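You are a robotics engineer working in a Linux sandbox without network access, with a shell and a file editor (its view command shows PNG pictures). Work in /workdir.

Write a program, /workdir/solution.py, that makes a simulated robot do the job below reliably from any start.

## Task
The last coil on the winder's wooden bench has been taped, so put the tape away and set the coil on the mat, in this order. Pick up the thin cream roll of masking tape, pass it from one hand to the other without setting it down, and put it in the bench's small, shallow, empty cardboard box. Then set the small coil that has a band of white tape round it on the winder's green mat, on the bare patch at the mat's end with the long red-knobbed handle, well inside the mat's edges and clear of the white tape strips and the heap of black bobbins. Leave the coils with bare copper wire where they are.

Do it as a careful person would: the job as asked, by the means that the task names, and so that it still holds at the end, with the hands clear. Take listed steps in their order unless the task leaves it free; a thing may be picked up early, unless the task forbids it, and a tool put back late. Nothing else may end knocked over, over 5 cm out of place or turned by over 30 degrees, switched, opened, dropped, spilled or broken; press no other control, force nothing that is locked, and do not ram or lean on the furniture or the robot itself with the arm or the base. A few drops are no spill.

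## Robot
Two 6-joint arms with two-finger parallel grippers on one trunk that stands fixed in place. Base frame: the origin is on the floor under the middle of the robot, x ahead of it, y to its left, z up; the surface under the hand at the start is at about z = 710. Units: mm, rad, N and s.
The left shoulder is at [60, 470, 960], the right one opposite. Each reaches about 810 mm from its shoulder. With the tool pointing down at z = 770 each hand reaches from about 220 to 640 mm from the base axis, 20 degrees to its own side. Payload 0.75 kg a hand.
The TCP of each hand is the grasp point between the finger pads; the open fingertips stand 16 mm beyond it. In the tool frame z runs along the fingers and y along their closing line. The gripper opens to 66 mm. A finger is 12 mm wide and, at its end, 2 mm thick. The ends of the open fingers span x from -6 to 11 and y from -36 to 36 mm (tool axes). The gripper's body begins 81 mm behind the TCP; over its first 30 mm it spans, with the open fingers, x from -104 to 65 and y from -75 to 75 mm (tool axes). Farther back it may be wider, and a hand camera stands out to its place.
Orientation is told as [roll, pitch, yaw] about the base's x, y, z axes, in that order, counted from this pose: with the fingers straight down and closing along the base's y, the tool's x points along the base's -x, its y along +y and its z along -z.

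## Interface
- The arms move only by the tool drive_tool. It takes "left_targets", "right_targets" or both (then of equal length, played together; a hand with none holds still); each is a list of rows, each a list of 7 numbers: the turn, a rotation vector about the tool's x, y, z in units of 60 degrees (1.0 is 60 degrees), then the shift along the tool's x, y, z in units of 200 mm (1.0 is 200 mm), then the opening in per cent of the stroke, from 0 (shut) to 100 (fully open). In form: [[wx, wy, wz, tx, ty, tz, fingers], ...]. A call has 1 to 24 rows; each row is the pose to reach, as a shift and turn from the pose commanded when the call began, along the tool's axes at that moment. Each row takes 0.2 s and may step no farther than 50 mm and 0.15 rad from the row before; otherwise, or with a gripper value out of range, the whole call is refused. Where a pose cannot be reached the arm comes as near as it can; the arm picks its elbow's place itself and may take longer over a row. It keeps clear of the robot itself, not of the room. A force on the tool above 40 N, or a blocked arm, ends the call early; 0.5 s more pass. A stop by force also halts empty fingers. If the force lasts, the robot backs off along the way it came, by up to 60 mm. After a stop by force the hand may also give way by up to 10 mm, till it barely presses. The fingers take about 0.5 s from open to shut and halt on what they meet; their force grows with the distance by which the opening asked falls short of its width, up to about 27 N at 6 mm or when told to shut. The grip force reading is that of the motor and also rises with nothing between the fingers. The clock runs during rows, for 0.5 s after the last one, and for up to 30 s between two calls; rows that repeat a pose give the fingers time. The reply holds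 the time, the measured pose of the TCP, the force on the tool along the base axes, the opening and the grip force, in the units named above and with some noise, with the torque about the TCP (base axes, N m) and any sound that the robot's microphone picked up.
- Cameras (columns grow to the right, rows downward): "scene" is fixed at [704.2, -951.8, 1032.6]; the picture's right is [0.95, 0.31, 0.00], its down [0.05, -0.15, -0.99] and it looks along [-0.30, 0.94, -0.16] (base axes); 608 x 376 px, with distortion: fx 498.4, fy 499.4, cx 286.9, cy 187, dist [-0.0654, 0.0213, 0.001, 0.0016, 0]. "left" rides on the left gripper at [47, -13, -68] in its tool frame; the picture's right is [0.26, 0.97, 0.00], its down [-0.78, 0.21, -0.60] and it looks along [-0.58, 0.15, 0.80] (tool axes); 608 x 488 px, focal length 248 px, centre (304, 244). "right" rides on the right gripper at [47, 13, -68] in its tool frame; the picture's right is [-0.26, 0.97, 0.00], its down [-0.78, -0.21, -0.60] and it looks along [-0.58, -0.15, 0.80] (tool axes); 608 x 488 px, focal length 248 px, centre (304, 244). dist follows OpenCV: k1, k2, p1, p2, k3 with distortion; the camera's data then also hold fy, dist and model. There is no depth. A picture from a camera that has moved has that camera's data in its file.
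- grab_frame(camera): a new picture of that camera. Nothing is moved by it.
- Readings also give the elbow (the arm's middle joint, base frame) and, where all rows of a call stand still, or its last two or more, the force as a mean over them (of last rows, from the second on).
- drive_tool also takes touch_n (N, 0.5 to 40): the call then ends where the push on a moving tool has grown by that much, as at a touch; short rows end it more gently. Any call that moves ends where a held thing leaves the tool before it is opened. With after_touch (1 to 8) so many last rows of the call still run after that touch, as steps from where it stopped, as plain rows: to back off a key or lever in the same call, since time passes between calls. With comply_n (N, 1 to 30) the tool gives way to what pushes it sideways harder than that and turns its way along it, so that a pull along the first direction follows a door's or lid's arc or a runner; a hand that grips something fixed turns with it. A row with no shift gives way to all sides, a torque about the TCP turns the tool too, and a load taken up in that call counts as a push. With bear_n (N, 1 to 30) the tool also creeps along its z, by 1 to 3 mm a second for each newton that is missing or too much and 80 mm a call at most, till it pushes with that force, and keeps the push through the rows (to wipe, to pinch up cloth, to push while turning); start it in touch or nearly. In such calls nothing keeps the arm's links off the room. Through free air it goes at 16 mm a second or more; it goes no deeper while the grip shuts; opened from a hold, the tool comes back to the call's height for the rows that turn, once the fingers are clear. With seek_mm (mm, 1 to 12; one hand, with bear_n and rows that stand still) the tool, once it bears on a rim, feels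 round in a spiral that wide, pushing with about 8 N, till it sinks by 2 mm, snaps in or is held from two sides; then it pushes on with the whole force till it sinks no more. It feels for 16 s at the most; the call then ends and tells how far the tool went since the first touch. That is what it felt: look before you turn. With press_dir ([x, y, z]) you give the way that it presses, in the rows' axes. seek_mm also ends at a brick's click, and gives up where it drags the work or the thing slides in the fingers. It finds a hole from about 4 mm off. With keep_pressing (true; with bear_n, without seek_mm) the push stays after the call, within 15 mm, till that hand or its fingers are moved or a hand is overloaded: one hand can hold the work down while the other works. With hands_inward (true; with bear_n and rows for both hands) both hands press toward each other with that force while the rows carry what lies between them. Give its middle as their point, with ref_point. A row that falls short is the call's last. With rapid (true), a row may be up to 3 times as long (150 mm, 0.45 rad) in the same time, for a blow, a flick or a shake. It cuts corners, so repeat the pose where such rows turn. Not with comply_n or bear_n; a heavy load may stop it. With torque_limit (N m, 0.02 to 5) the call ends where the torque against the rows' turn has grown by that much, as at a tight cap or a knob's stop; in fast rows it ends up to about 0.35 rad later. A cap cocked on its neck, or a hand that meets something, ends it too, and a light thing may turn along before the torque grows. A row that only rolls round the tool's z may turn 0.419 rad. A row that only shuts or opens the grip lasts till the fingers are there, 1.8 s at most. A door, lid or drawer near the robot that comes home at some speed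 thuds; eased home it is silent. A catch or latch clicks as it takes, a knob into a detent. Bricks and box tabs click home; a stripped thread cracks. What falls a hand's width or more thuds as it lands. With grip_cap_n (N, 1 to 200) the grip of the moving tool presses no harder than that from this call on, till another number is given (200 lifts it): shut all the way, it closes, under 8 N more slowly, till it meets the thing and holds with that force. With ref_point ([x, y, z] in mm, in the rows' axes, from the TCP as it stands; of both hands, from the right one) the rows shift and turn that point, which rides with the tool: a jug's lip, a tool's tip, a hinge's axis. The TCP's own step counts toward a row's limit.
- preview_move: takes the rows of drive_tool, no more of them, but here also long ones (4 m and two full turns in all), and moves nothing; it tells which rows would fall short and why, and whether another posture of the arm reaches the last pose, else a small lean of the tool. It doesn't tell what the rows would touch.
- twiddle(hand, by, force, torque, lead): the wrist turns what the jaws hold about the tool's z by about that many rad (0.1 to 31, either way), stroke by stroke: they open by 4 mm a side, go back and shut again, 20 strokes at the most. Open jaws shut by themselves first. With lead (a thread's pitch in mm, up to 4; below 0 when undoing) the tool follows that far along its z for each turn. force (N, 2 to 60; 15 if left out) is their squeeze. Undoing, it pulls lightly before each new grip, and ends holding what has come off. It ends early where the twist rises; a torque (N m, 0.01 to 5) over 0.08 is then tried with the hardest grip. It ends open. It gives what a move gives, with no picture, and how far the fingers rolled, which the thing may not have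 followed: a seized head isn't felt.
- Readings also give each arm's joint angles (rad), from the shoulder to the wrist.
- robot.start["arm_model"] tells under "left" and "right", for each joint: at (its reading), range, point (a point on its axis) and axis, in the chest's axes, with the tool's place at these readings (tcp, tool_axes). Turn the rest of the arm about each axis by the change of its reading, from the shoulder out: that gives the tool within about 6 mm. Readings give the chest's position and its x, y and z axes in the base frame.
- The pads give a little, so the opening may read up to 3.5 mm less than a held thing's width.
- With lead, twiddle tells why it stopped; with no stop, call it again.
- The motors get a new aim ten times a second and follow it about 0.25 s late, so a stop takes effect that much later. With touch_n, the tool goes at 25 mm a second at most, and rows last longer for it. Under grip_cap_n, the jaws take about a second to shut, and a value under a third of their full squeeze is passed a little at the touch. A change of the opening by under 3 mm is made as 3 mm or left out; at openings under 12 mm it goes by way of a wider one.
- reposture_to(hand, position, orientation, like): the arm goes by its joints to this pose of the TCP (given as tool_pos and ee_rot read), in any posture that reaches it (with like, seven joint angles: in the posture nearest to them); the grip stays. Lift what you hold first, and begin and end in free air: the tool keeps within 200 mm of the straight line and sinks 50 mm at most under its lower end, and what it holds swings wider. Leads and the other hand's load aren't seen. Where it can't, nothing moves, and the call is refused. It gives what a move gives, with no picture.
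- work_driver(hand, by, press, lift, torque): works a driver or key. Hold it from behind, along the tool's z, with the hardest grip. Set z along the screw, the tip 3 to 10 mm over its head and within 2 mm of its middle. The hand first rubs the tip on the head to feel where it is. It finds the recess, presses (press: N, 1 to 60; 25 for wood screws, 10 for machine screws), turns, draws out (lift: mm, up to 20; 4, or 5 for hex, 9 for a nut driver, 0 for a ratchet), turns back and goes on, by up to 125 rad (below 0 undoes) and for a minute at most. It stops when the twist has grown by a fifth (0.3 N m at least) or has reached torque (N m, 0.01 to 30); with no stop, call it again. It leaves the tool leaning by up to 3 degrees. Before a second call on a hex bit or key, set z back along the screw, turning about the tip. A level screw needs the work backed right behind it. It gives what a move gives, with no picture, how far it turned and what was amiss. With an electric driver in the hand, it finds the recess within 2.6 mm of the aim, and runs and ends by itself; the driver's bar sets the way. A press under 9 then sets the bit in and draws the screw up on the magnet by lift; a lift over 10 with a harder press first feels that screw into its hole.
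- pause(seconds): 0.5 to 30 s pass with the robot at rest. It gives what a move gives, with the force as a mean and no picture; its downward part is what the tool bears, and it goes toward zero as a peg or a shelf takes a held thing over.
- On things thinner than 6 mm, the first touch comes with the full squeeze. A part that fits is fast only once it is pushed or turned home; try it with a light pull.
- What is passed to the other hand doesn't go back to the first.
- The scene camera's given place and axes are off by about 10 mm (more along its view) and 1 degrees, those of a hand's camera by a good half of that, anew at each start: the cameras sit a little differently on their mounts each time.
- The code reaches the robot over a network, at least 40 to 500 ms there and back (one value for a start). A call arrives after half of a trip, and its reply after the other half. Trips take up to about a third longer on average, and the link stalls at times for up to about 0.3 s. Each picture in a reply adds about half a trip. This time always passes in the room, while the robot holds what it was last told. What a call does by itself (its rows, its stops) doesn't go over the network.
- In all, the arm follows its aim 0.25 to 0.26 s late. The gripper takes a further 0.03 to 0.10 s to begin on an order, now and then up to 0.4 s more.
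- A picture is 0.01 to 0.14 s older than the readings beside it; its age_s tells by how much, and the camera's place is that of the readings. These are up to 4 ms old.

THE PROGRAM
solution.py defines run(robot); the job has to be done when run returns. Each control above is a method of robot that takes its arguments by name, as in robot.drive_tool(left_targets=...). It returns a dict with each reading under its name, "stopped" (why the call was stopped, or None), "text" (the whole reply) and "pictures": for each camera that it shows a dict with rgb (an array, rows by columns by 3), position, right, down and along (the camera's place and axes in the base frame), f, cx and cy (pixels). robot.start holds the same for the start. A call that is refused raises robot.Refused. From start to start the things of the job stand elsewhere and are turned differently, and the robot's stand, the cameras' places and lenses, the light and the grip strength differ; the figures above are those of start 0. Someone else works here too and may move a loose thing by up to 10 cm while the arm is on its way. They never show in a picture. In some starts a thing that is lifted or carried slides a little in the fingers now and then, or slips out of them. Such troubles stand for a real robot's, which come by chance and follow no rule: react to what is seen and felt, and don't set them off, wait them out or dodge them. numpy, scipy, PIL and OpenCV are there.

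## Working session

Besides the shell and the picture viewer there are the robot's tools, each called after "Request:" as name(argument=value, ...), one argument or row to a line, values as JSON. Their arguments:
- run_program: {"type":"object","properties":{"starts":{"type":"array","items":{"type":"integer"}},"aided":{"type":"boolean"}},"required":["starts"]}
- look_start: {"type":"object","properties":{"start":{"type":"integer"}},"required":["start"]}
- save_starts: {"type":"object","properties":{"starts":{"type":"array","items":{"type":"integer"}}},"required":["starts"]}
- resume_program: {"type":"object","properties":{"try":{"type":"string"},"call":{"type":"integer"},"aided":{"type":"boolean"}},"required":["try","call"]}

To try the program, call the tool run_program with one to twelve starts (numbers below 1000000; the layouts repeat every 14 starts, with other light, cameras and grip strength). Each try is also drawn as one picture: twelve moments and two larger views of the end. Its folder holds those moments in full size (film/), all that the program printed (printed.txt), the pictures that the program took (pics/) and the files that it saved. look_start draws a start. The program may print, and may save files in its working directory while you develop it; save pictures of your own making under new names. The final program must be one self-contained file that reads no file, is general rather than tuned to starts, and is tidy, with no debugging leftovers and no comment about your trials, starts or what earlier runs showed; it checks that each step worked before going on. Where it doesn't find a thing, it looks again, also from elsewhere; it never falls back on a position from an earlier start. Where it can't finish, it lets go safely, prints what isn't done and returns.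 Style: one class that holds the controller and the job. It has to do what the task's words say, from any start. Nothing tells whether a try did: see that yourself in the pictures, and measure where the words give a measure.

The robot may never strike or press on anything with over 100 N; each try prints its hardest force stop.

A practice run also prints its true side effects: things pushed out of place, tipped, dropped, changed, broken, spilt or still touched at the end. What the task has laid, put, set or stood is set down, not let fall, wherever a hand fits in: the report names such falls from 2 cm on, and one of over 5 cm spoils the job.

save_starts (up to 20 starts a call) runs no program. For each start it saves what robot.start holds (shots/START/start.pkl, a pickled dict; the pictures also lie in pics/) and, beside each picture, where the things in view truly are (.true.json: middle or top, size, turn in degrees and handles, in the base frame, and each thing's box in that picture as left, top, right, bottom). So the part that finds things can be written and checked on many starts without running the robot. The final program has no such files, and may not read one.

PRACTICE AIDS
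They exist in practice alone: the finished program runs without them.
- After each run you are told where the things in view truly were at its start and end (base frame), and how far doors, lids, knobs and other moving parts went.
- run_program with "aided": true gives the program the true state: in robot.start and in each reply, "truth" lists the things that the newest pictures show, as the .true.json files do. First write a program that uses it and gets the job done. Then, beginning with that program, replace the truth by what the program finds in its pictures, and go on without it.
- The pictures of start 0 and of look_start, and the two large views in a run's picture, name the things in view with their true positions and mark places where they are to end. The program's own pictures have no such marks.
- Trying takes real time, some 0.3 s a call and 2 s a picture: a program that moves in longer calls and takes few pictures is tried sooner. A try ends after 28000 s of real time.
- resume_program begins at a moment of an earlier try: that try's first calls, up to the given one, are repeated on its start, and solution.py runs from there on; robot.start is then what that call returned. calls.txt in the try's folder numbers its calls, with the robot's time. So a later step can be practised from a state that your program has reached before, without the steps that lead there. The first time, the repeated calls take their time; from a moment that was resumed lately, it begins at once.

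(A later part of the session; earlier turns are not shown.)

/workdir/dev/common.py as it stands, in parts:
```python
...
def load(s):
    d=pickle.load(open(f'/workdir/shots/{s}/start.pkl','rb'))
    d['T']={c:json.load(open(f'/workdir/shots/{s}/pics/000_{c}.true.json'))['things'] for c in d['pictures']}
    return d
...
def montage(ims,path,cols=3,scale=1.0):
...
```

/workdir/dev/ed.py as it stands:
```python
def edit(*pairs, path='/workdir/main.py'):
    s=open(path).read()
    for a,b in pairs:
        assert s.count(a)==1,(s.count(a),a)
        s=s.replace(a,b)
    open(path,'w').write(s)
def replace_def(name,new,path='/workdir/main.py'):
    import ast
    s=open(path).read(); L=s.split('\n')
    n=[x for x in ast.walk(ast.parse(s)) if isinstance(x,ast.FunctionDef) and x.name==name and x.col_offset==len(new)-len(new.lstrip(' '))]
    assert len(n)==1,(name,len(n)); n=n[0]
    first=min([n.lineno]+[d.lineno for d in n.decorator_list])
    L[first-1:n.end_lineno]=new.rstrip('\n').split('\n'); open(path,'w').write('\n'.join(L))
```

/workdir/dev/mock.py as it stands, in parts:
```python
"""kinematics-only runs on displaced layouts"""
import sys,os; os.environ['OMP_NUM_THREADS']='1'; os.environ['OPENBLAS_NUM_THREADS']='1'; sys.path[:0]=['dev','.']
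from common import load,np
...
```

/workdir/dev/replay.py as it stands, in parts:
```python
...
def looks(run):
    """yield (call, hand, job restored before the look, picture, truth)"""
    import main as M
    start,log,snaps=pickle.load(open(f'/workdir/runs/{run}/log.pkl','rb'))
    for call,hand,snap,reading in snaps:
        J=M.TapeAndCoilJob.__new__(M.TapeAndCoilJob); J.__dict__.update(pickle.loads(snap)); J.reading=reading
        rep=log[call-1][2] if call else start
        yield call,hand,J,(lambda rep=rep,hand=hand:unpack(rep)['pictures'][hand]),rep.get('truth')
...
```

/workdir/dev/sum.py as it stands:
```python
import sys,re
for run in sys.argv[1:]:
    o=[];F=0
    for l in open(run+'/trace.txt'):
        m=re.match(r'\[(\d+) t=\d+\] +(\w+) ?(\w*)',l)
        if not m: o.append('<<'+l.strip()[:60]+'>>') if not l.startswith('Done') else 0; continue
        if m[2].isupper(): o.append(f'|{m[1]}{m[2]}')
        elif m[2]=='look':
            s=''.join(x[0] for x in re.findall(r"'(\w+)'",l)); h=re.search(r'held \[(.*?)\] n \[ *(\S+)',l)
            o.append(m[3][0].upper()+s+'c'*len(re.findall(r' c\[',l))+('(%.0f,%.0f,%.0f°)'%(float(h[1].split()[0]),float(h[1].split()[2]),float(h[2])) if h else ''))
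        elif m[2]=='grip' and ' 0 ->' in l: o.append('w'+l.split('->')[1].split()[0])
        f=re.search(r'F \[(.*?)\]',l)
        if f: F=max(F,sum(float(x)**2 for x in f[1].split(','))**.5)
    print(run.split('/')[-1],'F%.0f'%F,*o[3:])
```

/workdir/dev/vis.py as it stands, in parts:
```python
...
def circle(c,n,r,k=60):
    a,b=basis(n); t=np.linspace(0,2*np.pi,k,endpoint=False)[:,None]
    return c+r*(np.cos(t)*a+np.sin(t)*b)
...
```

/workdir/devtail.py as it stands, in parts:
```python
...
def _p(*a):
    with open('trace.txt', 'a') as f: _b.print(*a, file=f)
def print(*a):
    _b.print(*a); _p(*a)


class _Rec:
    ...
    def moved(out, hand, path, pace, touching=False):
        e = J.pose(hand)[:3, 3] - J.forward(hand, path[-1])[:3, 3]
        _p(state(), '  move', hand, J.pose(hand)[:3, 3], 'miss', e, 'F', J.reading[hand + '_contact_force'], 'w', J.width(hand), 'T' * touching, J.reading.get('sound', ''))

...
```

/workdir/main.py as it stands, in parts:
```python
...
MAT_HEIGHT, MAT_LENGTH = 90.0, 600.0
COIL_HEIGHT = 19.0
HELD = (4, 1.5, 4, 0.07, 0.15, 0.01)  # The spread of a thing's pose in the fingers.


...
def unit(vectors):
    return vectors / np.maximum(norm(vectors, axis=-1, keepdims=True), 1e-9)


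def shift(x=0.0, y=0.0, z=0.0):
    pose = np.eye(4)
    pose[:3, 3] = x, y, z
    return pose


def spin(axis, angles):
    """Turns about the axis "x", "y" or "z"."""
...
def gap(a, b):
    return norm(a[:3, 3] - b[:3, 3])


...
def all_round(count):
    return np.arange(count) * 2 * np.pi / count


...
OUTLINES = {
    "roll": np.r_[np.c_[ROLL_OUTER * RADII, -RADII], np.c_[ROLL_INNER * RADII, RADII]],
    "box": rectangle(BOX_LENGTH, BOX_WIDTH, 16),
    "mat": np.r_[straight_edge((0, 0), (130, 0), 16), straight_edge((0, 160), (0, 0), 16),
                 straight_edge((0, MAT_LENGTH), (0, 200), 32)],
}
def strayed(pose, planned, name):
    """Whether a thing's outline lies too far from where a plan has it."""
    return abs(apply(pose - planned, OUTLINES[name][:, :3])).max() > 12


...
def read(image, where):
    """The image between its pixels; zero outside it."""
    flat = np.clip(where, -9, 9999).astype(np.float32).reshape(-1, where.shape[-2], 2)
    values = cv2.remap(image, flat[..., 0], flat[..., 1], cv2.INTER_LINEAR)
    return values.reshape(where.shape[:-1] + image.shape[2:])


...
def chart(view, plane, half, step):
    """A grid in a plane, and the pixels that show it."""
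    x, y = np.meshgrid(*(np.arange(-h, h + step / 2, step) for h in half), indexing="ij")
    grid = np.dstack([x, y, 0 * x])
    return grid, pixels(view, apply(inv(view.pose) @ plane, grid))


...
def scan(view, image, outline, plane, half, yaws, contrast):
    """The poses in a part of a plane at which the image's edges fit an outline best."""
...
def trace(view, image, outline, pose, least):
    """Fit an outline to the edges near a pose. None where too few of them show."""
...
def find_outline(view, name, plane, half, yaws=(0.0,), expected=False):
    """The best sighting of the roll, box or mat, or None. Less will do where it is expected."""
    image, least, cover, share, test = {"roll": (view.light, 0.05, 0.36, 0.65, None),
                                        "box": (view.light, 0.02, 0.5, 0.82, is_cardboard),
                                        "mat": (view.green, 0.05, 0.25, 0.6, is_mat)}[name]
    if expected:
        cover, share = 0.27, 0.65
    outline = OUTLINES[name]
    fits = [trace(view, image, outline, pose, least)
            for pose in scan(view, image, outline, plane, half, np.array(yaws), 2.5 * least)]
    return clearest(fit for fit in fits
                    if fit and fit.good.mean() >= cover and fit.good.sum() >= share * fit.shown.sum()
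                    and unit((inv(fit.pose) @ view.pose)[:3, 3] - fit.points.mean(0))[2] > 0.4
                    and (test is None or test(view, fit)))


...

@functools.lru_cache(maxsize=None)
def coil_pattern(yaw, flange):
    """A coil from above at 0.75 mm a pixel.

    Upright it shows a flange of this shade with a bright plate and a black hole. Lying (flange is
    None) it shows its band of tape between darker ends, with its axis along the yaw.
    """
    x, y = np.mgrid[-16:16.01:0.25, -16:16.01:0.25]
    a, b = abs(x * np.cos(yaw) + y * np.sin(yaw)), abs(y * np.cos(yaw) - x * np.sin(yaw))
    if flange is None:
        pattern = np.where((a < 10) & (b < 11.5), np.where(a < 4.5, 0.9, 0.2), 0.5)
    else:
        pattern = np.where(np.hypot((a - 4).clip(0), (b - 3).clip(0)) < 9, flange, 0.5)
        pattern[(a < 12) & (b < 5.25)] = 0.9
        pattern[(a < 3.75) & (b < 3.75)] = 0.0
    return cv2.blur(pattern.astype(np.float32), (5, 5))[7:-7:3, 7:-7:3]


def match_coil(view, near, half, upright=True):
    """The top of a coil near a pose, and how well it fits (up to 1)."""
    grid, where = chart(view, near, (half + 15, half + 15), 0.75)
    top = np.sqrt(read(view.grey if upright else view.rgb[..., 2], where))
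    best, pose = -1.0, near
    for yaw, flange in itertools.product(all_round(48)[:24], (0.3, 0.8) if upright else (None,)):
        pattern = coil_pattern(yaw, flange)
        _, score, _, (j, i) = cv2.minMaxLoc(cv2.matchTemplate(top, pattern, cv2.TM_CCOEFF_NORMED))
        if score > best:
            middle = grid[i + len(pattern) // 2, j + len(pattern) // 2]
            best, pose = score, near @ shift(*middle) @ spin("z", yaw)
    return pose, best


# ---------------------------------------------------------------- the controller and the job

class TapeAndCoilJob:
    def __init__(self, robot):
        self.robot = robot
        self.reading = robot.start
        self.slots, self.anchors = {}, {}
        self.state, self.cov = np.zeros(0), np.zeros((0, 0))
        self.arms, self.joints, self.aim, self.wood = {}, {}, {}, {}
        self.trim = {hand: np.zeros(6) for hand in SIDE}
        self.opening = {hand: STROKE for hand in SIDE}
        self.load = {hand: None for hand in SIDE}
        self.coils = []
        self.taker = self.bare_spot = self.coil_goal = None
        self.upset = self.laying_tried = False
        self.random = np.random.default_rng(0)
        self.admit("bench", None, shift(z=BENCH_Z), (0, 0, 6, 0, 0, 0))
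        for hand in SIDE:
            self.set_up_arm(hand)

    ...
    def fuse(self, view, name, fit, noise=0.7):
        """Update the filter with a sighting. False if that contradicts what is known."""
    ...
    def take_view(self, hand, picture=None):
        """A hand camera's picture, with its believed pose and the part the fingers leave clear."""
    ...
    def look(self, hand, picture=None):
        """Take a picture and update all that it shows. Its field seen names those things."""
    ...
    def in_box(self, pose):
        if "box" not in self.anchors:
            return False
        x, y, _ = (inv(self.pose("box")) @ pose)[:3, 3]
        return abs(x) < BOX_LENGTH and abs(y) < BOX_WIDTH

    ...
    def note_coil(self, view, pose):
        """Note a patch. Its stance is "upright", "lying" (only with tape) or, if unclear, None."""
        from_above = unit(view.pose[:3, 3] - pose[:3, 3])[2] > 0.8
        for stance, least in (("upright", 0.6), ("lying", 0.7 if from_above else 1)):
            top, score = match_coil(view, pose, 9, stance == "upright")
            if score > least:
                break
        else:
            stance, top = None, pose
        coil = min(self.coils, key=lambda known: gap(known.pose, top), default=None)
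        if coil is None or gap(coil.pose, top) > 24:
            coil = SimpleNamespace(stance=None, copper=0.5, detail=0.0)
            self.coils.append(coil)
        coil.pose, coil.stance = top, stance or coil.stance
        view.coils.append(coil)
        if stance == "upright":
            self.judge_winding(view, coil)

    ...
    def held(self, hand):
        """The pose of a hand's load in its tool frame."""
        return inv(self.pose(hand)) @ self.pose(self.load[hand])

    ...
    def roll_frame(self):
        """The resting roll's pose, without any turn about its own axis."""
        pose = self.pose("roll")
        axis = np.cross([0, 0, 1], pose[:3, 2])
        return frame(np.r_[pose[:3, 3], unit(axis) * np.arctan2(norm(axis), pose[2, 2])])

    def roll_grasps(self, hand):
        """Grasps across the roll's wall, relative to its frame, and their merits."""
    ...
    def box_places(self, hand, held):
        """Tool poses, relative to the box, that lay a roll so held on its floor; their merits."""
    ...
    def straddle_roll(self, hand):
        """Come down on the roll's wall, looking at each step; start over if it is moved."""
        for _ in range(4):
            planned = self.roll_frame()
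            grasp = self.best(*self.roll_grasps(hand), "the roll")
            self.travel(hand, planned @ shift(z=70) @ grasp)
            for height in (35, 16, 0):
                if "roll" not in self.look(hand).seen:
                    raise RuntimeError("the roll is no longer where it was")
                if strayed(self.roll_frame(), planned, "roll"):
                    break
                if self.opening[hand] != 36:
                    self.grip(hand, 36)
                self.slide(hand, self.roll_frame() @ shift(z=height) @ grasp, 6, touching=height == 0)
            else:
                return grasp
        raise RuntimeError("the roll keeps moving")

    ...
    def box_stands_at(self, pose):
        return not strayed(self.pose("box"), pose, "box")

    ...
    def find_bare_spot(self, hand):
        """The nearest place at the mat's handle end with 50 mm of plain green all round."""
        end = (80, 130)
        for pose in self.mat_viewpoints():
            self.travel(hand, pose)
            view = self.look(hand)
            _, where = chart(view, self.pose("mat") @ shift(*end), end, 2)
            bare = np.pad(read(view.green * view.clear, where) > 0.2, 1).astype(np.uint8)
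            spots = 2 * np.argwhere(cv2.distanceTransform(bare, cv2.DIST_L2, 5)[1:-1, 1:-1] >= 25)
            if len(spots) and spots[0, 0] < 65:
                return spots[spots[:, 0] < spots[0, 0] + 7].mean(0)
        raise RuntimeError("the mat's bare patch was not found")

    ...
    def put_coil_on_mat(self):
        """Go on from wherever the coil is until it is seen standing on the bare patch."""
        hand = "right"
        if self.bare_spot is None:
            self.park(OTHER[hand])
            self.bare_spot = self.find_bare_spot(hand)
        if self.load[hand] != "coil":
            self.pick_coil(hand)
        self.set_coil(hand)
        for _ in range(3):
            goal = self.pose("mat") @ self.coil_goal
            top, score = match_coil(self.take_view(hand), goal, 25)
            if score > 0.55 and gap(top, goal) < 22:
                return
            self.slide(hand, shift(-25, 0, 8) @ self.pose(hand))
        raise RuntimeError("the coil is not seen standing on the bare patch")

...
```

```bash
cd /workdir && for s in 12 9 3; do echo == $s; tac runs/019_start$s/trace.txt | sed '/^DROP/q' | tac | grep -v " move \| grip " | cut -c1-200 | head -50; done
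```

```text
== 12
DROP at [262.  110.2 872.3] tilt 24
TRUE {'name': 'started masking tape roll', 'centre': [198.0, 30.0, 753.0], 'size': [92.0, 92.0, 8.0], 'yaw': 110.0, 'tilt': 63, 'foot_top_z': [693.0, 813.0]}
Trouble: the roll is not in the left hand
[137 t=376] RECOVER
[139 t=380] SEARCH roll
[142 t=387]   look right ['mat'] box[-3.7  3.8  1.8] mat[3.6 7.7 1.7] z711.7  c[ 363.3 -246.5]up/0.5/0 c[ 264.9 -366.1]up/0.5/0
[144 t=392]   look right ['mat'] box[-3.8  3.8  1.8] mat[3.7 7.7 1.8] z711.8  c[ 364.1 -247.3]up/0.5/0
[146 t=396]   look right [] box[-3.8  3.8  1.9] mat[3.7 7.8 1.8] z711.8 
[148 t=402]   look right ['box', 'mat', 'roll'] roll[-0.2  2.4  2.6]tilt63 box[-3.7  3.8  2. ] mat[3.7 8.1 1.9] z711.9  c[ 363.3 -247.9]up/0.0/1
[149 t=408] PICK_ROLL left
[152 t=414]   look left [] roll[-0.2  2.4  2.6]tilt63 box[-3.7  3.8  2. ] mat[3.7 8.1 1.9] z711.9 
Trouble: the roll is no longer where it was
Not done: the tape is not put away and the coil is not on the mat (the roll is no longer where it was).
[152 t=414] RECOVER
cpu 19 s
== 9
DROP at [259.1  71.9 836.5] tilt 52
TRUE {'name': 'started masking tape roll', 'centre': [243.0, 23.0, 752.0], 'size': [92.0, 92.0, 8.0], 'yaw': 1.0, 'tilt': 62, 'foot_top_z': [693.0, 812.0]}
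Trouble: the roll is not in the left hand
[102 t=237] RECOVER
[104 t=240] SEARCH roll
[107 t=247]   look right ['box', 'mat'] box[ 5.6 -2.5  2.9] mat[ 0.1 -3.2  2.7] z712.7  c[ 251.6 -243.5]up/0.5/0 c[ 218.9 -370.7]up/0.33/0
[109 t=252]   look right ['box', 'mat'] box[ 5.7 -2.5  2.9] mat[ 0.1 -3.1  2.7] z712.7  c[230.3  47.7]No/0.5/0
[111 t=255]   look right [] box[ 5.7 -2.5  2.9] mat[ 0.1 -3.1  2.7] z712.7 
[113 t=259]   look right ['box', 'mat'] box[ 5.8 -2.6  3. ] mat[ 0.4 -3.1  2.7] z712.8 
[115 t=265]   look right [] box[ 5.8 -2.6  3. ] mat[ 0.4 -3.1  2.7] z712.8  c[ 250.3 -245.8]up/0.0/1
[117 t=271]   look right ['mat'] box[ 5.8 -2.5  3. ] mat[ 0.3 -3.1  2.8] z712.8 
[120 t=277]   look left [] box[ 5.8 -2.5  3. ] mat[ 0.3 -3.1  2.8] z712.8 
[122 t=282]   look left ['mat', 'roll'] roll[ 3.7 -2.9  3.6]tilt62 box[ 5.8 -2.6  3.1] mat[ 0.3 -3.1  2.8] z712.8  c[275.   -0.7]No/0.5/0
[123 t=288] PICK_ROLL left
[126 t=297]   look left [] roll[ 3.7 -2.9  3.7]tilt62 box[ 5.8 -2.6  3.1] mat[ 0.3 -3.1  2.8] z712.9 
Trouble: the roll is no longer where it was
[126 t=297] RECOVER
[126 t=297] SEARCH roll
[130 t=308]   look right ['box', 'mat'] box[ 5.7 -2.6  3.2] mat[ 0.  -3.1  2.9] z713.0  c[ 251.6 -243.4]up/0.0/1 c[ 218.8 -370.5]up/0.33/0
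[132 t=313]   look right ['box', 'mat'] box[ 5.7 -2.6  3.2] mat[ 0.  -3.1  2.9] z712.9  c[165.7  32. ]No/0.5/0
[134 t=316]   look right [] box[ 5.7 -2.6  3.2] mat[ 0.  -3.1  2.9] z712.9 
[136 t=320]   look right ['box', 'mat'] box[ 5.7 -2.7  3.2] mat[-0. -3.  3.] z713.0 
[138 t=326]   look right [] box[ 5.7 -2.7  3.2] mat[-0.1 -3.   3. ] z713.0  c[ 250.  -245.6]up/0.0/1
[140 t=331]   look right ['mat'] box[ 5.7 -2.7  3.3] mat[-0.1 -3.   3. ] z713.0 
[143 t=338]   look left [] box[ 5.7 -2.7  3.3] mat[-0.1 -3.1  3. ] z713.0 
[145 t=343]   look left ['mat', 'roll'] roll[ 3.1 -3.1  3.4]tilt62 box[ 5.7 -2.7  3.3] mat[-0.1 -3.1  3. ] z713.0 
[146 t=348] PICK_ROLL left
[149 t=358]   look left [] roll[ 3.1 -3.1  3.4]tilt62 box[ 5.7 -2.7  3.3] mat[-0.1 -3.1  3. ] z713.0  c[252.8  47.6]No/0.5/0
Trouble: the roll is no longer where it was
Not done: the tape is not put away and the coil is not on the mat (the roll is no longer where it was).
[149 t=358] RECOVER
cpu 21 s
== 3
DROP at [241.8  88.2 892.2] tilt 28
TRUE {'name': 'started masking tape roll', 'centre': [195.0, 42.0, 753.0], 'size': [92.0, 92.0, 8.0], 'yaw': -151.0, 'tilt': 112, 'foot_top_z': [702.0, 805.0]}
Trouble: the roll is not in the left hand
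[139 t=386] RECOVER
[141 t=390] SEARCH roll
[144 t=397]   look right ['mat'] box[-1.1 -2.1  2. ] mat[-8.1 -5.2  1.8] z711.9  c[ 319.1 -194.1]up/0.0/4 c[ 207.  -322.9]up/0.33/0
[146 t=402]   look right ['mat'] box[-1.1 -2.1  2. ] mat[-8.1 -5.2  1.8] z711.9  c[ 319.1 -194.1]up/0.0/4
[148 t=406]   look right ['mat'] box[-1.1 -2.1  2. ] mat[-8.  -5.1  1.8] z711.9 
[150 t=412]   look right ['box', 'mat'] box[-1.  -2.4  1.8] mat[-7.9 -5.1  1.6] z711.7  c[ 320. -194.]up/0.0/4
[152 t=419]   look right [] box[-1.  -2.3  1.8] mat[-7.9 -5.1  1.6] z711.7 
[154 t=425]   look right ['mat'] box[-1.  -2.4  1.7] mat[-7.8 -5.1  1.5] z711.6 
[157 t=434]   look left [] box[-1.  -2.4  1.7] mat[-7.8 -5.1  1.5] z711.6 
[159 t=439]   look left ['box', 'mat'] box[-0.8 -2.4  1.8] mat[-7.8 -5.2  1.6] z711.7 
[161 t=442]   look left [] box[-0.9 -2.4  1.8] mat[-7.8 -5.2  1.6] z711.7 
[163 t=448]   look left ['box', 'mat', 'roll'] roll[-2.5 -3.   2.3]tilt113 box[-0.9 -2.3  1.8] mat[-7.9 -5.1  1.6] z711.7 
[164 t=455] PICK_ROLL left
Trouble: there is no free way to the roll
Not done: the tape is not put away and the coil is not on the mat (there is no free way to the roll).
[164 t=455] RECOVER
cpu 24 s
```

```bash
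cd /workdir && ls -d runs/*start21; cat dev/ov.py; sed -n 92,112p runs/019_start21/trace.txt | grep look | cut -c1-220; grep -n "^\[15[3-9] " runs/019_start21/trace.txt | cut -c1-220; python dev/ov.py 019_start12:152 019_start9:126 019_start21:93,157
```

```text
runs/012_start21
runs/018_start21
runs/019_start21
import sys; sys.path[:0]=['dev','.']
from replay import *
ims=[]
for a in sys.argv[1:]:
    run,calls=a.split(':'); want=list(map(int,calls.split(',')))
    for call,hand,J,pic,truth in looks(run):
        if want and call>=want[0]:
            want.pop(0); v=J.look(hand,pic()); im=overlay(J,v); cv2.putText(im,f'{run} {call} {hand}',(5,480),0,.7,(255,255,0),2); ims.append(im); print(run,call,hand,v.seen)
montage(ims,'/workdir/pics/a.png',min(3,len(ims)),0.8 if len(ims)>2 else 1)
[94 t=260]   look right ['mat'] roll[0.1 0.2 0.4] box[0.5 2.3 0.5] mat[-2.1 -0.2  0.4] z710.5  c[ 371.3 -319.2]up/1.0/9
[97 t=270]   look right ['box', 'mat', 'roll'] roll[0.1 0.2 0.4] box[0.5 2.2 0.5] mat[-2.  -0.2  0.4] z710.4  c[ 601.8 -218.4]No/0.5/0
[99 t=274]   look right ['mat', 'roll'] roll[0.1 0.2 0.4] box[0.5 2.3 0.5] mat[-1.9 -0.2  0.3] z710.4  c[ 602.  -217.7]up/0.5/0
[102 t=284]   look right ['mat', 'roll'] roll[0.1 0.2 0.4] box[0.5 2.3 0.5] mat[-1.9 -0.2  0.3] z710.4  c[ 603.5 -216.9]No/0.5/0
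[104 t=289]   look right ['box', 'mat', 'roll'] roll[0.1 0.3 0.4] box[0.6 2.4 0.5] mat[-1.9 -0.1  0.3] z710.4  c[ 370.8 -319.1]up/1.0/9
[106 t=292]   look right ['mat', 'roll'] roll[0.1 0.3 0.4] box[0.6 2.4 0.6] mat[-1.9 -0.1  0.4] z710.5  c[ 370.8 -319.1]up/1.0/9 c[ 603.6 -216.8]No/0.5/0
155:[154 t=437]   move right [ 379.4 -148.7  968.6] miss [-0.6  1.3 -1.4] F [-5.3, -5.7, -6.1] w 66.0  
156:[155 t=437]   look right ['box', 'mat', 'roll'] roll[ 0.6 -1.8  0.5] box[1.4 1.1 0.7] mat[-1.9 -2.5  0.4] z710.5  c[ 370.8 -321.8]up/1.0/9
157:[155 t=437] INSPECT
158:[157 t=445]   move right [391.6 -24.  793.2] miss [ 1.1  2.5 10.1] F [0.7, -0.6, 3.7] w 66.0  
159:[158 t=445]   look right [] roll[ 0.6 -1.8  0.5] box[-52.6  76.1  -1.3]tilt2 mat[-1.9 -2.5  0.4] z710.5 
019_start12 152 left set()
019_start9 126 left set()
019_start21 94 right {'mat'}
019_start21 158 right set()
```

View /workdir/pics/a.png

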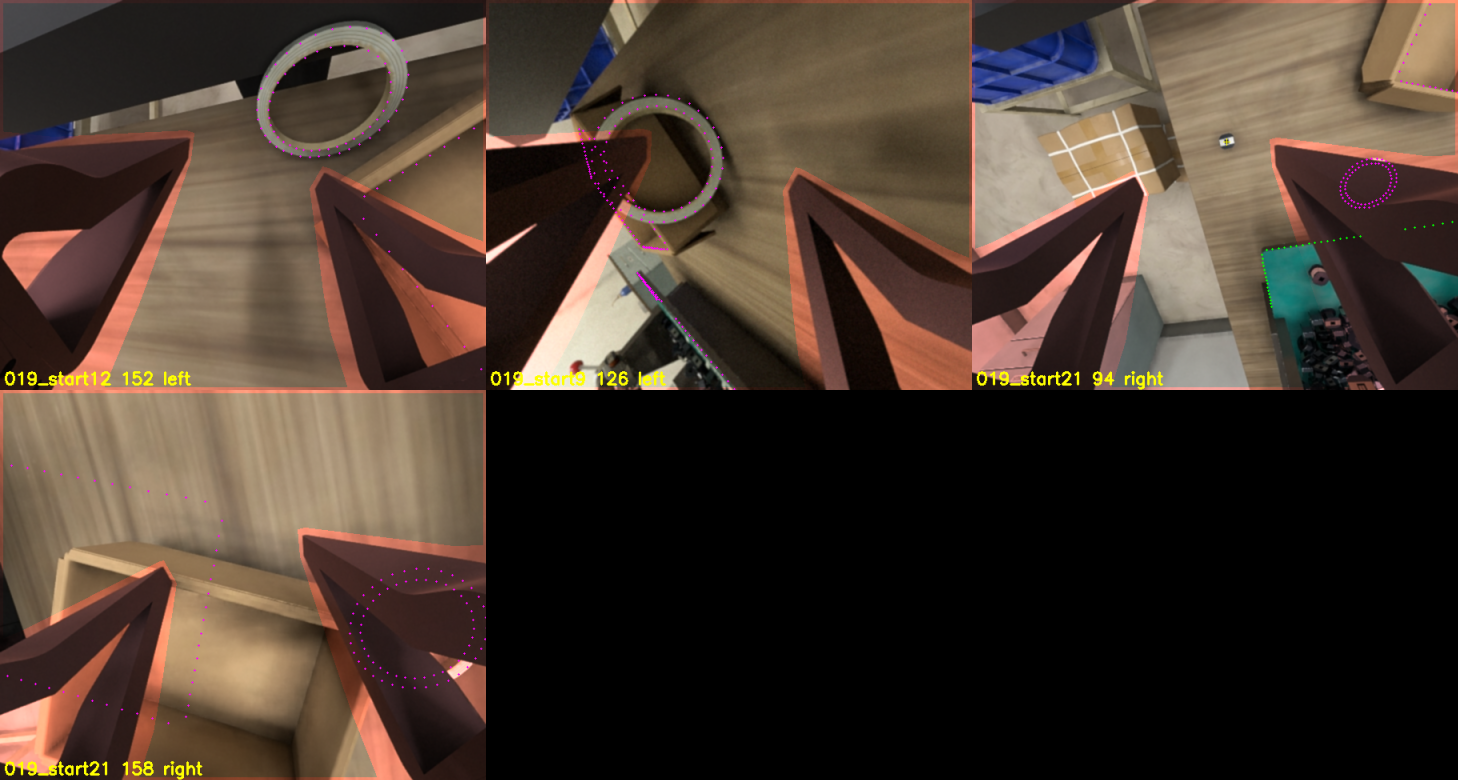

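```bash
cd /workdir && python dev/sum.py runs/012_start21 runs/018_start21 | cut -c1-900; head -3 runs/012_start21/trace.txt | cut -c1-200
```

```text
012_start21 F19 Rmrccc Rbmrcc L Lbmr |12PICK_ROLL Rr Rr Rr w5.8 Rr(2,10,-12°) |23PASS_ROLL Lbrc(1,7,-13°) Lrcc(1,8,-13°) Lrcc(1,6,-12°) w5.4 |42LAY_ROLL Lbr(4,3,1°) Lbr(4,3,1°) Lbrc Rmcc |58PICK_COIL |58INSPECT Rc Rccc Rc w23.1 |69SET_COIL R |78RECOVER <<cpu 12 s>>
018_start21 F17 |2SURVEY Rmrccc Rbmrcc L Lbmr Rbmrc |14PICK_COIL |14INSPECT Rrc Rrc Rrc w21.1 <<TRUE {'name': 'taped coil', 'centre': [402.0, -238.0, 723.0]>> <<Trouble: laid>> |32RECOVER |34PICK_COIL |34INSPECT Rc Rmc Rbmr Rbmrc Rmrc Rbmr Rmrcc |51INSPECT Rrc Rccc Rcc w22.8 <<DROP at [ 401.6 -192.4  783.1]>> <<TRUE {'name': 'taped coil', 'centre': [407.0, -212.0, 719.0]>> <<Trouble: the coil is not in the right hand>> |63RECOVER |65PICK_COIL Rmcc Rbmrc |71INSPECT Rc Rcc Rcc w21.4 <<DROP at [ 585.9 -215.7  849.3]>> <<TRUE {'name': 'taped coil', 'centre': [596.0, -225.0, 809.0]>> <<Trouble: the coil is not in the right hand>> |88RECOVER |90PICK_COIL Rmc Rbmrc |96INSPECT Rmrc <<Trouble: there is no free way to take the coil to the mat>> |99RECOVER |99PICK_COIL |99INSPECT Rmrc <<Trouble: there is no free way to take the coil to the mat>> |101RECOVER |101PICK_COIL |101INSPECT Rmrc <<Trouble:
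[0 t=0]   look right ['mat', 'roll'] roll[-7.7  7.3 -0.5] mat[-5.   7.9 -0.5] z709.5  c[ 471.6 -180.1]0.82/0.0/1 c[ 369.7 -315.9]0.87/0.5/0 c[339.7 -87.8]0.31/0.5/0
[0 t=0]   look left ['box', 'roll'] roll[-1.4  5.6  1.4] box[0.8 6.1 1.4] mat[-3.7  4.8  1.4] z711.4  c[ 475.  -180.6]0.80/0.0/2
[2 t=3] SURVEY
```

```bash
cd /workdir && ls dev; cat dev/inj_mov*.py 2>/dev/null; python - <<'E'
import sys; sys.path[:0]=['dev','.']
from replay import *
from main import *
ims=[]
for call,hand,J,pic,truth in looks('019_start21'):
    if call in (97,99,102,106,114,117,120):
        v=J.look(hand,pic()); P=shift(603,-218,819)
        g,w=chart(v,P,(35,35),0.25); ims.append(read(v.rgb,w).clip(0,255).astype(np.uint8))
        print(call,match_coil(v,P,9)[1],match_coil(v,P,9,False)[1],(v.pose-P)[:3,3])
montage(ims,'pics/a.png',4,1)
E
```

```text
cal1.py
cal2.py
cal3.py
calv.pkl
common.py
ed.py
id.py
id2.py
inj_coil.py
inj_lie.py
inj_mix.py
kin.py
lean.pkl
main_011.py
main_v15.py
mock.py
mock_lean.py
ov.py
pics.py
plan.py
replay.py
sum.py
t.py
t_all.py
t_bare.py
t_box.py
t_edge.py
t_ev.py
t_filt.py
t_fin.py
t_fit.py
t_force.py
t_g4.py
t_grasp.py
t_last.py
t_lean.py
t_lean2.py
t_lean3.py
t_lie.py
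t_lie2.py
t_m7.py
t_mat.py
t_plan.py
t_prof.py
t_ring.py
t_ring2.py
t_ring3.py
t_start.py
tips.py
vis.py
97 0.5528014898300171 0.6081429123878479 [-102.66   -9.82  185.85]
99 0.6973603367805481 0.6584446430206299 [-35.89 -19.38 131.77]
102 0.2882593870162964 0.1869727075099945 [-162.77  -49.34  135.  ]
106 0.3595021665096283 0.20117267966270447 [-185.06   -5.16  209.37]
114 0.23615700006484985 0.19876854121685028 [-311.75 -133.77  151.46]
117 0.7283074259757996 0.5747004151344299 [-37.05  -1.11 131.85]
120 0.31869083642959595 0.1405433863401413 [-133.48 -107.87  136.07]
```

View /workdir/pics/a.png

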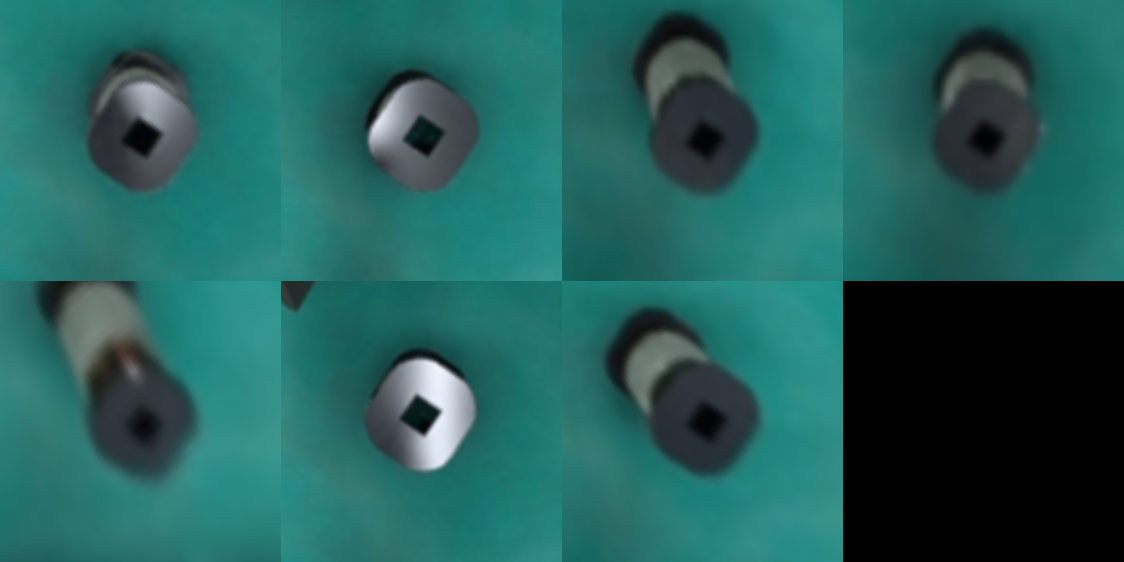

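```bash
cd /workdir && cp main.py dev/main_v19.py && python - <<'E'
import sys; sys.path.insert(0,'dev')
from ed import *
replace_def('coil_pattern','''@functools.lru_cache(maxsize=None)
def coil_pattern(yaw, shades):
    """A coil from above at 0.75 mm a pixel.

    Upright it shows a flange and a plate in these two shades, and a black hole. Lying (shades is
    None) it shows its band of tape between darker ends, with its axis along the yaw.
    """
    x, y = np.mgrid[-16:16.01:0.25, -16:16.01:0.25]
    a, b = abs(x * np.cos(yaw) + y * np.sin(yaw)), abs(y * np.cos(yaw) - x * np.sin(yaw))
    if shades is None:
        pattern = np.where((a < 10) & (b < 11.5), np.where(a < 4.5, 0.9, 0.2), 0.5)
    else:
        pattern = np.where(np.hypot((a - 4).clip(0), (b - 3).clip(0)) < 9, shades[0], 0.5)
        pattern[(a < 12) & (b < 5.25)] = shades[1]
        pattern[(a < 3.75) & (b < 3.75)] = 0.0
    return cv2.blur(pattern.astype(np.float32), (5, 5))[7:-7:3, 7:-7:3]
''')
edit(('''    for yaw, flange in itertools.product(all_round(48)[:24], (0.3, 0.8) if upright else (None,)):
        pattern = coil_pattern(yaw, flange)''','''    for yaw, shades in itertools.product(all_round(48)[:24], COIL_SHADES if upright else (None,)):
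        pattern = coil_pattern(yaw, shades)'''),
("COIL_HEIGHT = 19.0\n","COIL_HEIGHT = 19.0\nCOIL_SHADES = ((0.3, 0.9), (0.8, 0.9), (0.25, 0.25))  # Its top, its top in a glare, its underside.\n"))
E
cat > dev/t_under.py <<'E'
import sys,os; os.environ['OMP_NUM_THREADS']='1'; os.environ['OPENBLAS_NUM_THREADS']='1'; sys.path[:0]=['dev','.']
from replay import *
import main as M, glob
from main import *
from multiprocessing import Pool
np.set_printoptions(precision=2,suppress=True)
def go(run):
    out=[]; n=0
    for call,hand,J,pic,truth in looks(run):
        J.__dict__.setdefault('upset',False); J.__dict__.setdefault('coil_goal',None); J.coils=[]
        def note(view,pose):
            S=M.COIL_SHADES; r=[]
            for s in (S[:2],S[2:]): M.COIL_SHADES=s; r.append(match_coil(view,pose,9))
            M.COIL_SHADES=S; ly=match_coil(view,pose,9,False)[1]
            g,w=chart(view,pose,(30,30),0.5)
            out.append((run,call,r[0][1],r[1][1],ly,gap(r[0][0],r[1][0]),read(view.rgb,w).clip(0,255).astype(np.uint8)))
        J.note_coil=note; J.see_leaning_roll=lambda v:0
        try: J.look(hand,pic())
        except Exception as e: print(run,call,repr(e))
    return out
runs=[os.path.basename(r) for p in ('015','017','018','019') for r in sorted(glob.glob(f'runs/{p}_*'))]
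R=sum(Pool(2).map(go,runs,1),[]); pickle.dump(R,open('dev/under.pkl','wb')); print(len(R))
E
time python dev/t_under.py
```

```text
670
real	2m8.789s
user	3m56.799s
sys	0m12.342s
```

```bash
cd /workdir && python - <<'E'
import sys; sys.path[:0]=['dev','.']
from replay import *
R=pickle.load(open('dev/under.pkl','rb'))
S=[r for r in R if r[3]>0.6 and r[3]>r[2]]; S.sort(key=lambda r:-r[3]); print(len(S))
ims=[]
for r in S[:96]:
    im=r[6].copy(); cv2.putText(im,'%.0f %.0f L%.0f'%(100*r[2],100*r[3],100*r[4]),(2,12),0,.45,(255,255,0),1); cv2.putText(im,'%.1f'%r[5],(2,116),0,.45,(255,255,0),1); ims.append(im)
montage(ims,'pics/a.png',12,1)
E
```

```text
63
```

View /workdir/pics/a.png

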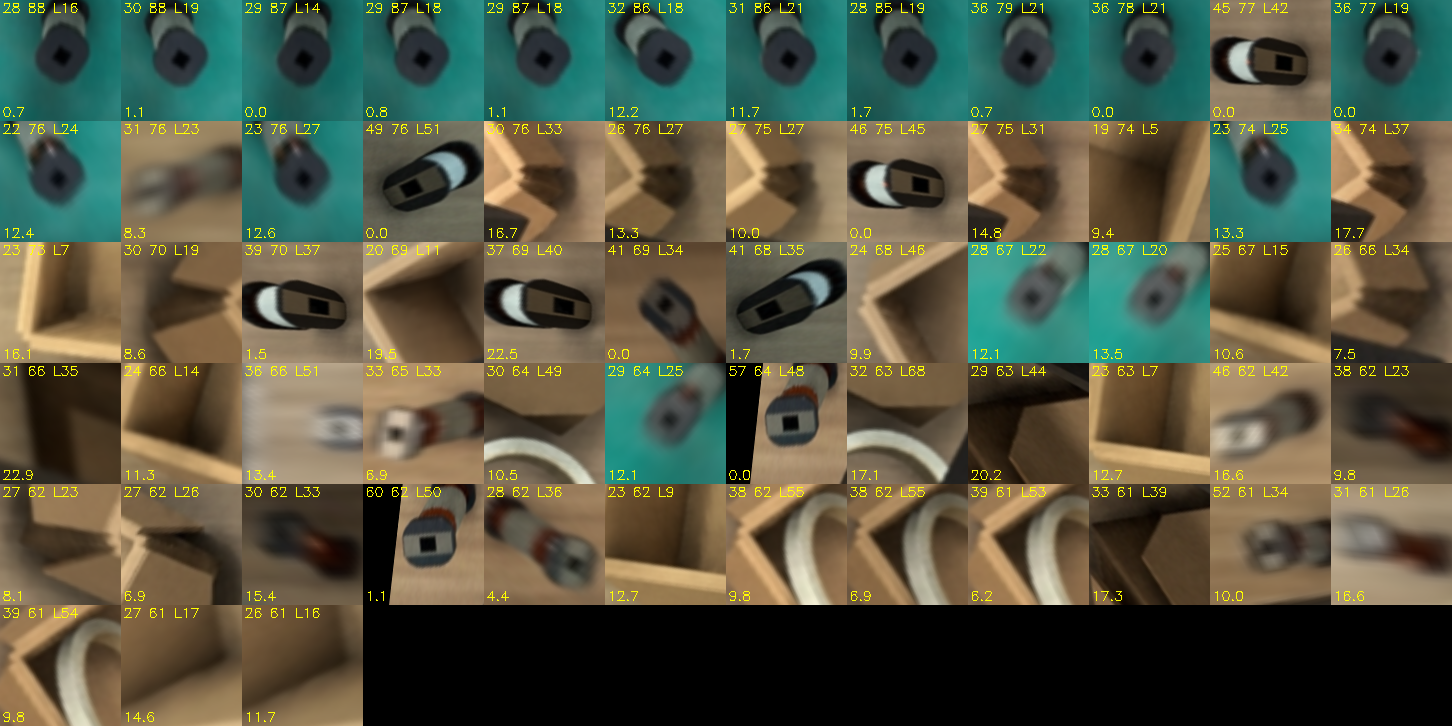

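```bash
cd /workdir && cat > dev/t_under2.py <<'E'
import sys; sys.path[:0]=['dev','.']
from replay import *
from main import *
R=pickle.load(open('dev/under.pkl','rb'))
g=np.dstack(np.meshgrid(*[np.arange(-24,24.3,.75)]*2,indexing='ij'))[...,::-1]*2+60
def match(im,shades):
    top=np.sqrt(read(im.astype(np.float32).mean(2),g)); best=(-1,)
    for yaw,s in itertools.product(all_round(48)[:24],shades):
        p=coil_pattern(yaw,s); a=cv2.matchTemplate(top,p,cv2.TM_CCOEFF_NORMED); k=11
        b=cv2.matchTemplate(top[k:-k,k:-k],p[k:-k,k:-k],cv2.TM_CCOEFF_NORMED)
        m=np.minimum(a,b-.15); i=np.unravel_index(m.argmax(),m.shape); best=max(best,(m[i],a[i],b[i],s,i))
    return best
O=[(match(r[6],COIL_SHADES+((0.2,0.35),)),r) for r in R]
def show(S):
    ims=[]
    for b,r in S:
        im=r[6].copy(); cv2.putText(im,'%.0f>%.0f %.0f'%(100*r[2],100*b[1],100*b[2]),(2,12),0,.45,(255,255,0),1); cv2.circle(im,tuple(int(60+(x-13)*1.5) for x in b[4][::-1]),2,(255,0,0),-1); ims.append(im)
    return ims
A=[o for o in O if o[0][0]>.6 and o[1][2]<=.6]; B=[o for o in O if o[0][0]<=.6 and o[1][2]>.6]
C=sorted([o for o in O if o[0][0]<=.6 and o[1][2]<=.6],key=lambda o:-o[0][0])[:36]
print(len(A),len(B),sum(o[0][0]>.6 for o in O), coil_pattern(0,None).shape)
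Z=[0*R[0][6]]
montage(show(A)+Z+show(B)+Z+show(C),'pics/a.png',12,1)
E
python dev/t_under2.py
```

```text
27 1 504 (39, 39)
```

View /workdir/pics/a.png

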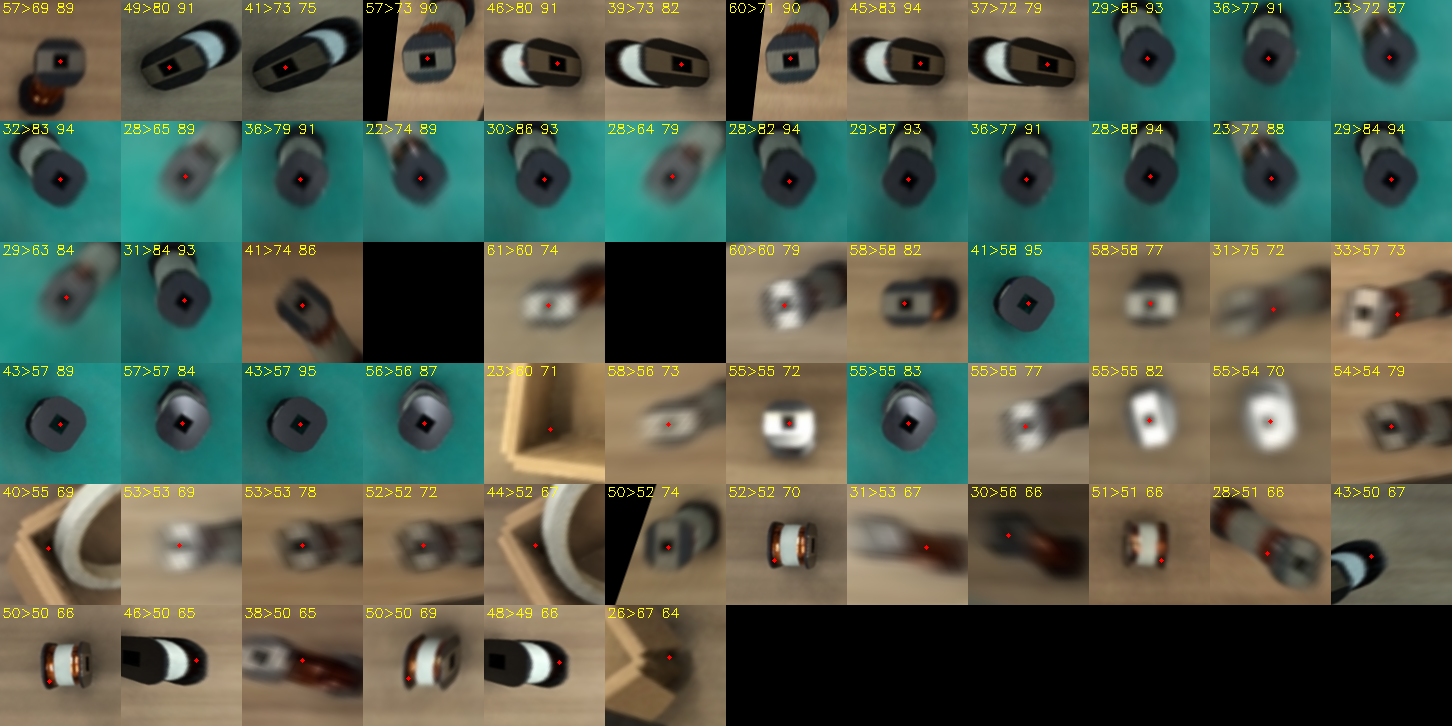

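```bash
cd /workdir && python - <<'E'
import sys; sys.path.insert(0,'dev')
from ed import *
replace_def('match_coil','''def match_coil(view, near, half, upright=True):
    """The top of a coil near a pose, and how well it fits (up to 1). A hole has to fit by itself, too."""
    grid, where = chart(view, near, (half + 15, half + 15), 0.75)
    top = np.sqrt(read(view.grey if upright else view.rgb[..., 2], where))
    best, pose, hole = -1.0, near, np.s_[11:-11, 11:-11]
    for yaw, shades in itertools.product(all_round(48)[:24], COIL_SHADES if upright else (None,)):
        pattern = coil_pattern(yaw, shades)
        scores = cv2.matchTemplate(top, pattern, cv2.TM_CCOEFF_NORMED)
        if upright:
            scores -= 0.5 * (cv2.matchTemplate(top[hole], pattern[hole], cv2.TM_CCOEFF_NORMED) < 0.75)
        _, score, _, (j, i) = cv2.minMaxLoc(scores)
        if score > best:
            middle = grid[i + len(pattern) // 2, j + len(pattern) // 2]
            best, pose = score, near @ shift(*middle) @ spin("z", yaw)
    return pose, best
''')
edit(("(0.25, 0.25))","(0.33, 0.33))"))
E
sed -i 's/m=np.minimum(a,b-.15)/m=a-.5*(b<.75)/; s/COIL_SHADES+((0.2,0.35),)/COIL_SHADES/; s/\[:36\]/[:14]/' dev/t_under2.py; python dev/t_under2.py
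python - <<'E'
import sys; sys.path[:0]=['dev','.']
from replay import *
from main import *
np.set_printoptions(precision=1,suppress=True)
for run,c in (('019_start12',152),('019_start9',126),('019_start9',149)):
  for call,hand,J,pic,truth in looks(run):
    if call==c:
        v=J.take_view(hand,pic()); P=J.pose('roll')
        print(run,c,'scan',len(scan(v,v.light,OUTLINES['roll'],P,(10,10),np.array([0.]),.125)))
        for p in [P]+scan(v,v.light,OUTLINES['roll'],P,(10,10),np.array([0.]),.125):
            f=trace(v,v.light,OUTLINES['roll'],p,.05)
            if f: print('  ',f.good.sum(),f.shown.sum(),unit((inv(f.pose) @ v.pose)[:3, 3] - f.points.mean(0))[2],(f.pose-P)[:3,3])
        f=find_outline(v,'roll',P,(10,10),expected=True); print('  fit',bool(f), f and J.fuse(v,'roll',f), unit((inv(P)@v.pose)[:3,3]), (inv(P)@J.pose(hand))[:3,2:].T)
E
```

```text
28 1 505 (39, 39)
019_start12 152 scan 4
   38 72 0.8188788165737068 [-1.3 -0.2  1.1]
   25 72 0.7513583291991293 [-4.3 -0.2 -0.3]
   43 72 0.7976863874240108 [-0.5  0.1 -0. ]
   39 72 0.8244268477634218 [-1.4 -0.4  1. ]
   19 72 0.7331800853564515 [-0.9 -3.   5. ]
  fit False None [-0.6 -0.2  0.8] [[  0.4  -0.1  -0.9]
 [-16.  -40.5  79.6]]
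019_start9 126 scan 4
   34 55 0.9737849403695673 [ 0.5 -0.6  0.6]
   35 55 0.97555550776299 [ 0.5 -0.6  0.7]
   35 55 0.9747151737564651 [ 0.6 -0.6  0.7]
   34 55 0.9734381724046628 [ 0.5 -0.6  0.7]
   13 55 0.9122214306701596 [-5.5 14.8  1.9]
  fit False None [ 0.1 -0.2  1. ] [[  0.4   0.4  -0.8]
 [ 19.3 -38.   74.9]]
019_start9 149 scan 4
   34 54 0.9735596520383863 [ 1.  -0.4  1.1]
   34 54 0.9733974921500339 [ 1.  -0.4  1.1]
   33 55 0.9665886132334605 [ 0.8 -0.5  0.8]
   16 53 0.9519584512598055 [ 3.2 -3.9  2.7]
   32 54 0.9687177086189013 [ 0.9 -0.5  1. ]
  fit False None [ 0.1 -0.2  1. ] [[  0.4   0.4  -0.8]
 [ 20.8 -39.6  75. ]]
```

View /workdir/pics/a.png

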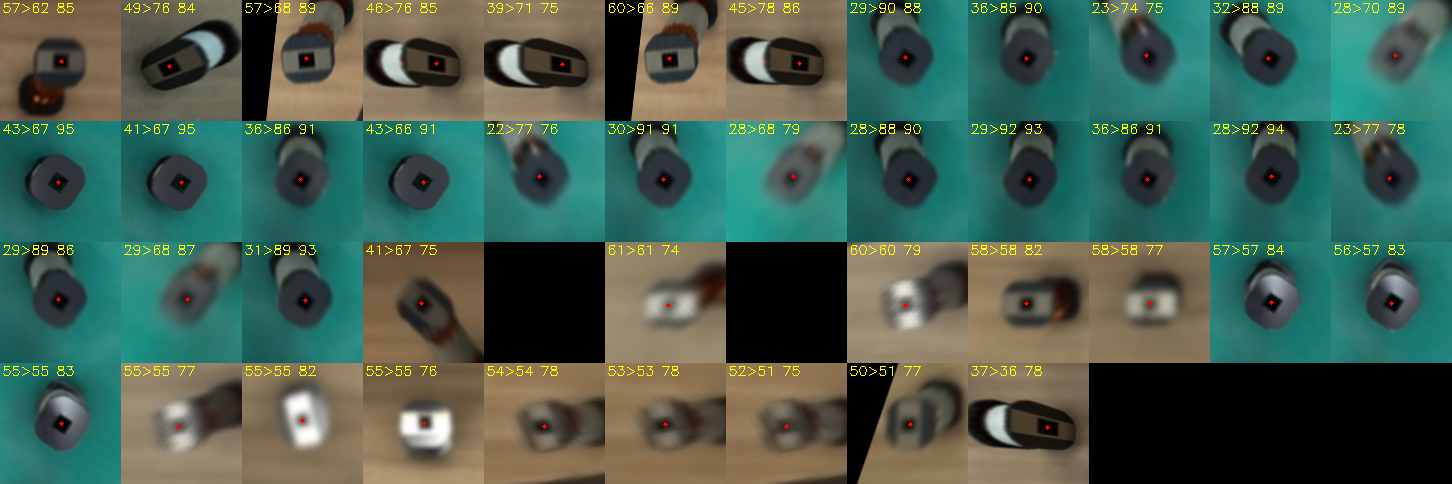

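```bash
cd /workdir && python - <<'E'
import sys; sys.path.insert(0,'dev')
from ed import *
edit(('cover, share = 0.27, 0.65','cover, share = 0.27, 0.8 * share'),
('(("upright", 0.6), ("lying"','(("upright", 0.52), ("lying"'),
('if score > 0.55 and gap(top, goal) < 22','if score > 0.5 and gap(top, goal) < 22'),
('''            planned = self.roll_frame()
            grasp =''','''            planned, box = self.roll_frame(), self.pose("box")
            grasp ='''),
('''if strayed(self.roll_frame(), planned, "roll"):''','''if strayed(self.roll_frame(), planned, "roll") or not self.box_stands_at(box):'''),
('looking at each step; start over if it is moved.','looking at each step; start over if a thing is moved.'),
('''        view = self.look(hand)
        if not any(seen is coil for seen in view.coils):
            raise RuntimeError("the coil is no longer where it was")
''','''        stance, box = coil.stance, self.pose("box")
        view = self.look(hand)
        if not any(seen is coil for seen in view.coils) or coil.stance != stance:
            raise RuntimeError("the coil is no longer as it was")
        if not self.box_stands_at(box):
            raise RuntimeError("the box has been moved")
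'''))
E
cat > dev/inj_move.py <<'E'


def _inject(J, rec):
    rng = np.random.default_rng(int(abs(rec.start['left_tool_pos'][0]) * 10))
    todo = {'roll', 'box', 'coil', 'inspect'}
    def off():
        a = rng.uniform(0, 6.3); return shift(*rng.uniform(25, 100) * np.array([np.cos(a), np.sin(a)]))
    def move(name, ok):
        if name not in todo: return
        todo.remove(name); p, A = J.anchors[name]
        for _ in range(30):
            D = off(); J.anchors[name] = p, D @ A
            if ok(): _p('SHIFT', name, D[:2, 3]); return
        J.anchors[name] = p, A
    st, ov, pc, ins = J.straddle_roll, J.hold_over_box, J.plan_coil, J.inspect
    def straddle(hand):
        move('roll', lambda: J.roll_grasps(hand)[1].max() > 0 and not J.in_box(J.pose('roll'))); return st(hand)
    def over(hand):
        move('box', lambda: J.box_places(hand, J.held(hand))[1].max() > 0); return ov(hand)
    def plan(hand, coil):
        if 'coil' in todo: todo.remove('coil'); D = off(); coil.pose = D @ coil.pose; _p('SHIFT coil', D[:2, 3])
        return pc(hand, coil)
    def inspect(coil, o):
        if 'inspect' in todo: todo.remove('inspect'); D = off(); coil.pose = D @ coil.pose; _p('SHIFT insp', D[:2, 3])
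        return ins(coil, o)
    J.straddle_roll, J.hold_over_box, J.plan_coil, J.inspect = straddle, over, plan, inspect
E
cat main.py devtail.py dev/inj_move.py > solution.py && python -c "import solution"
```

```text
(no output)
```

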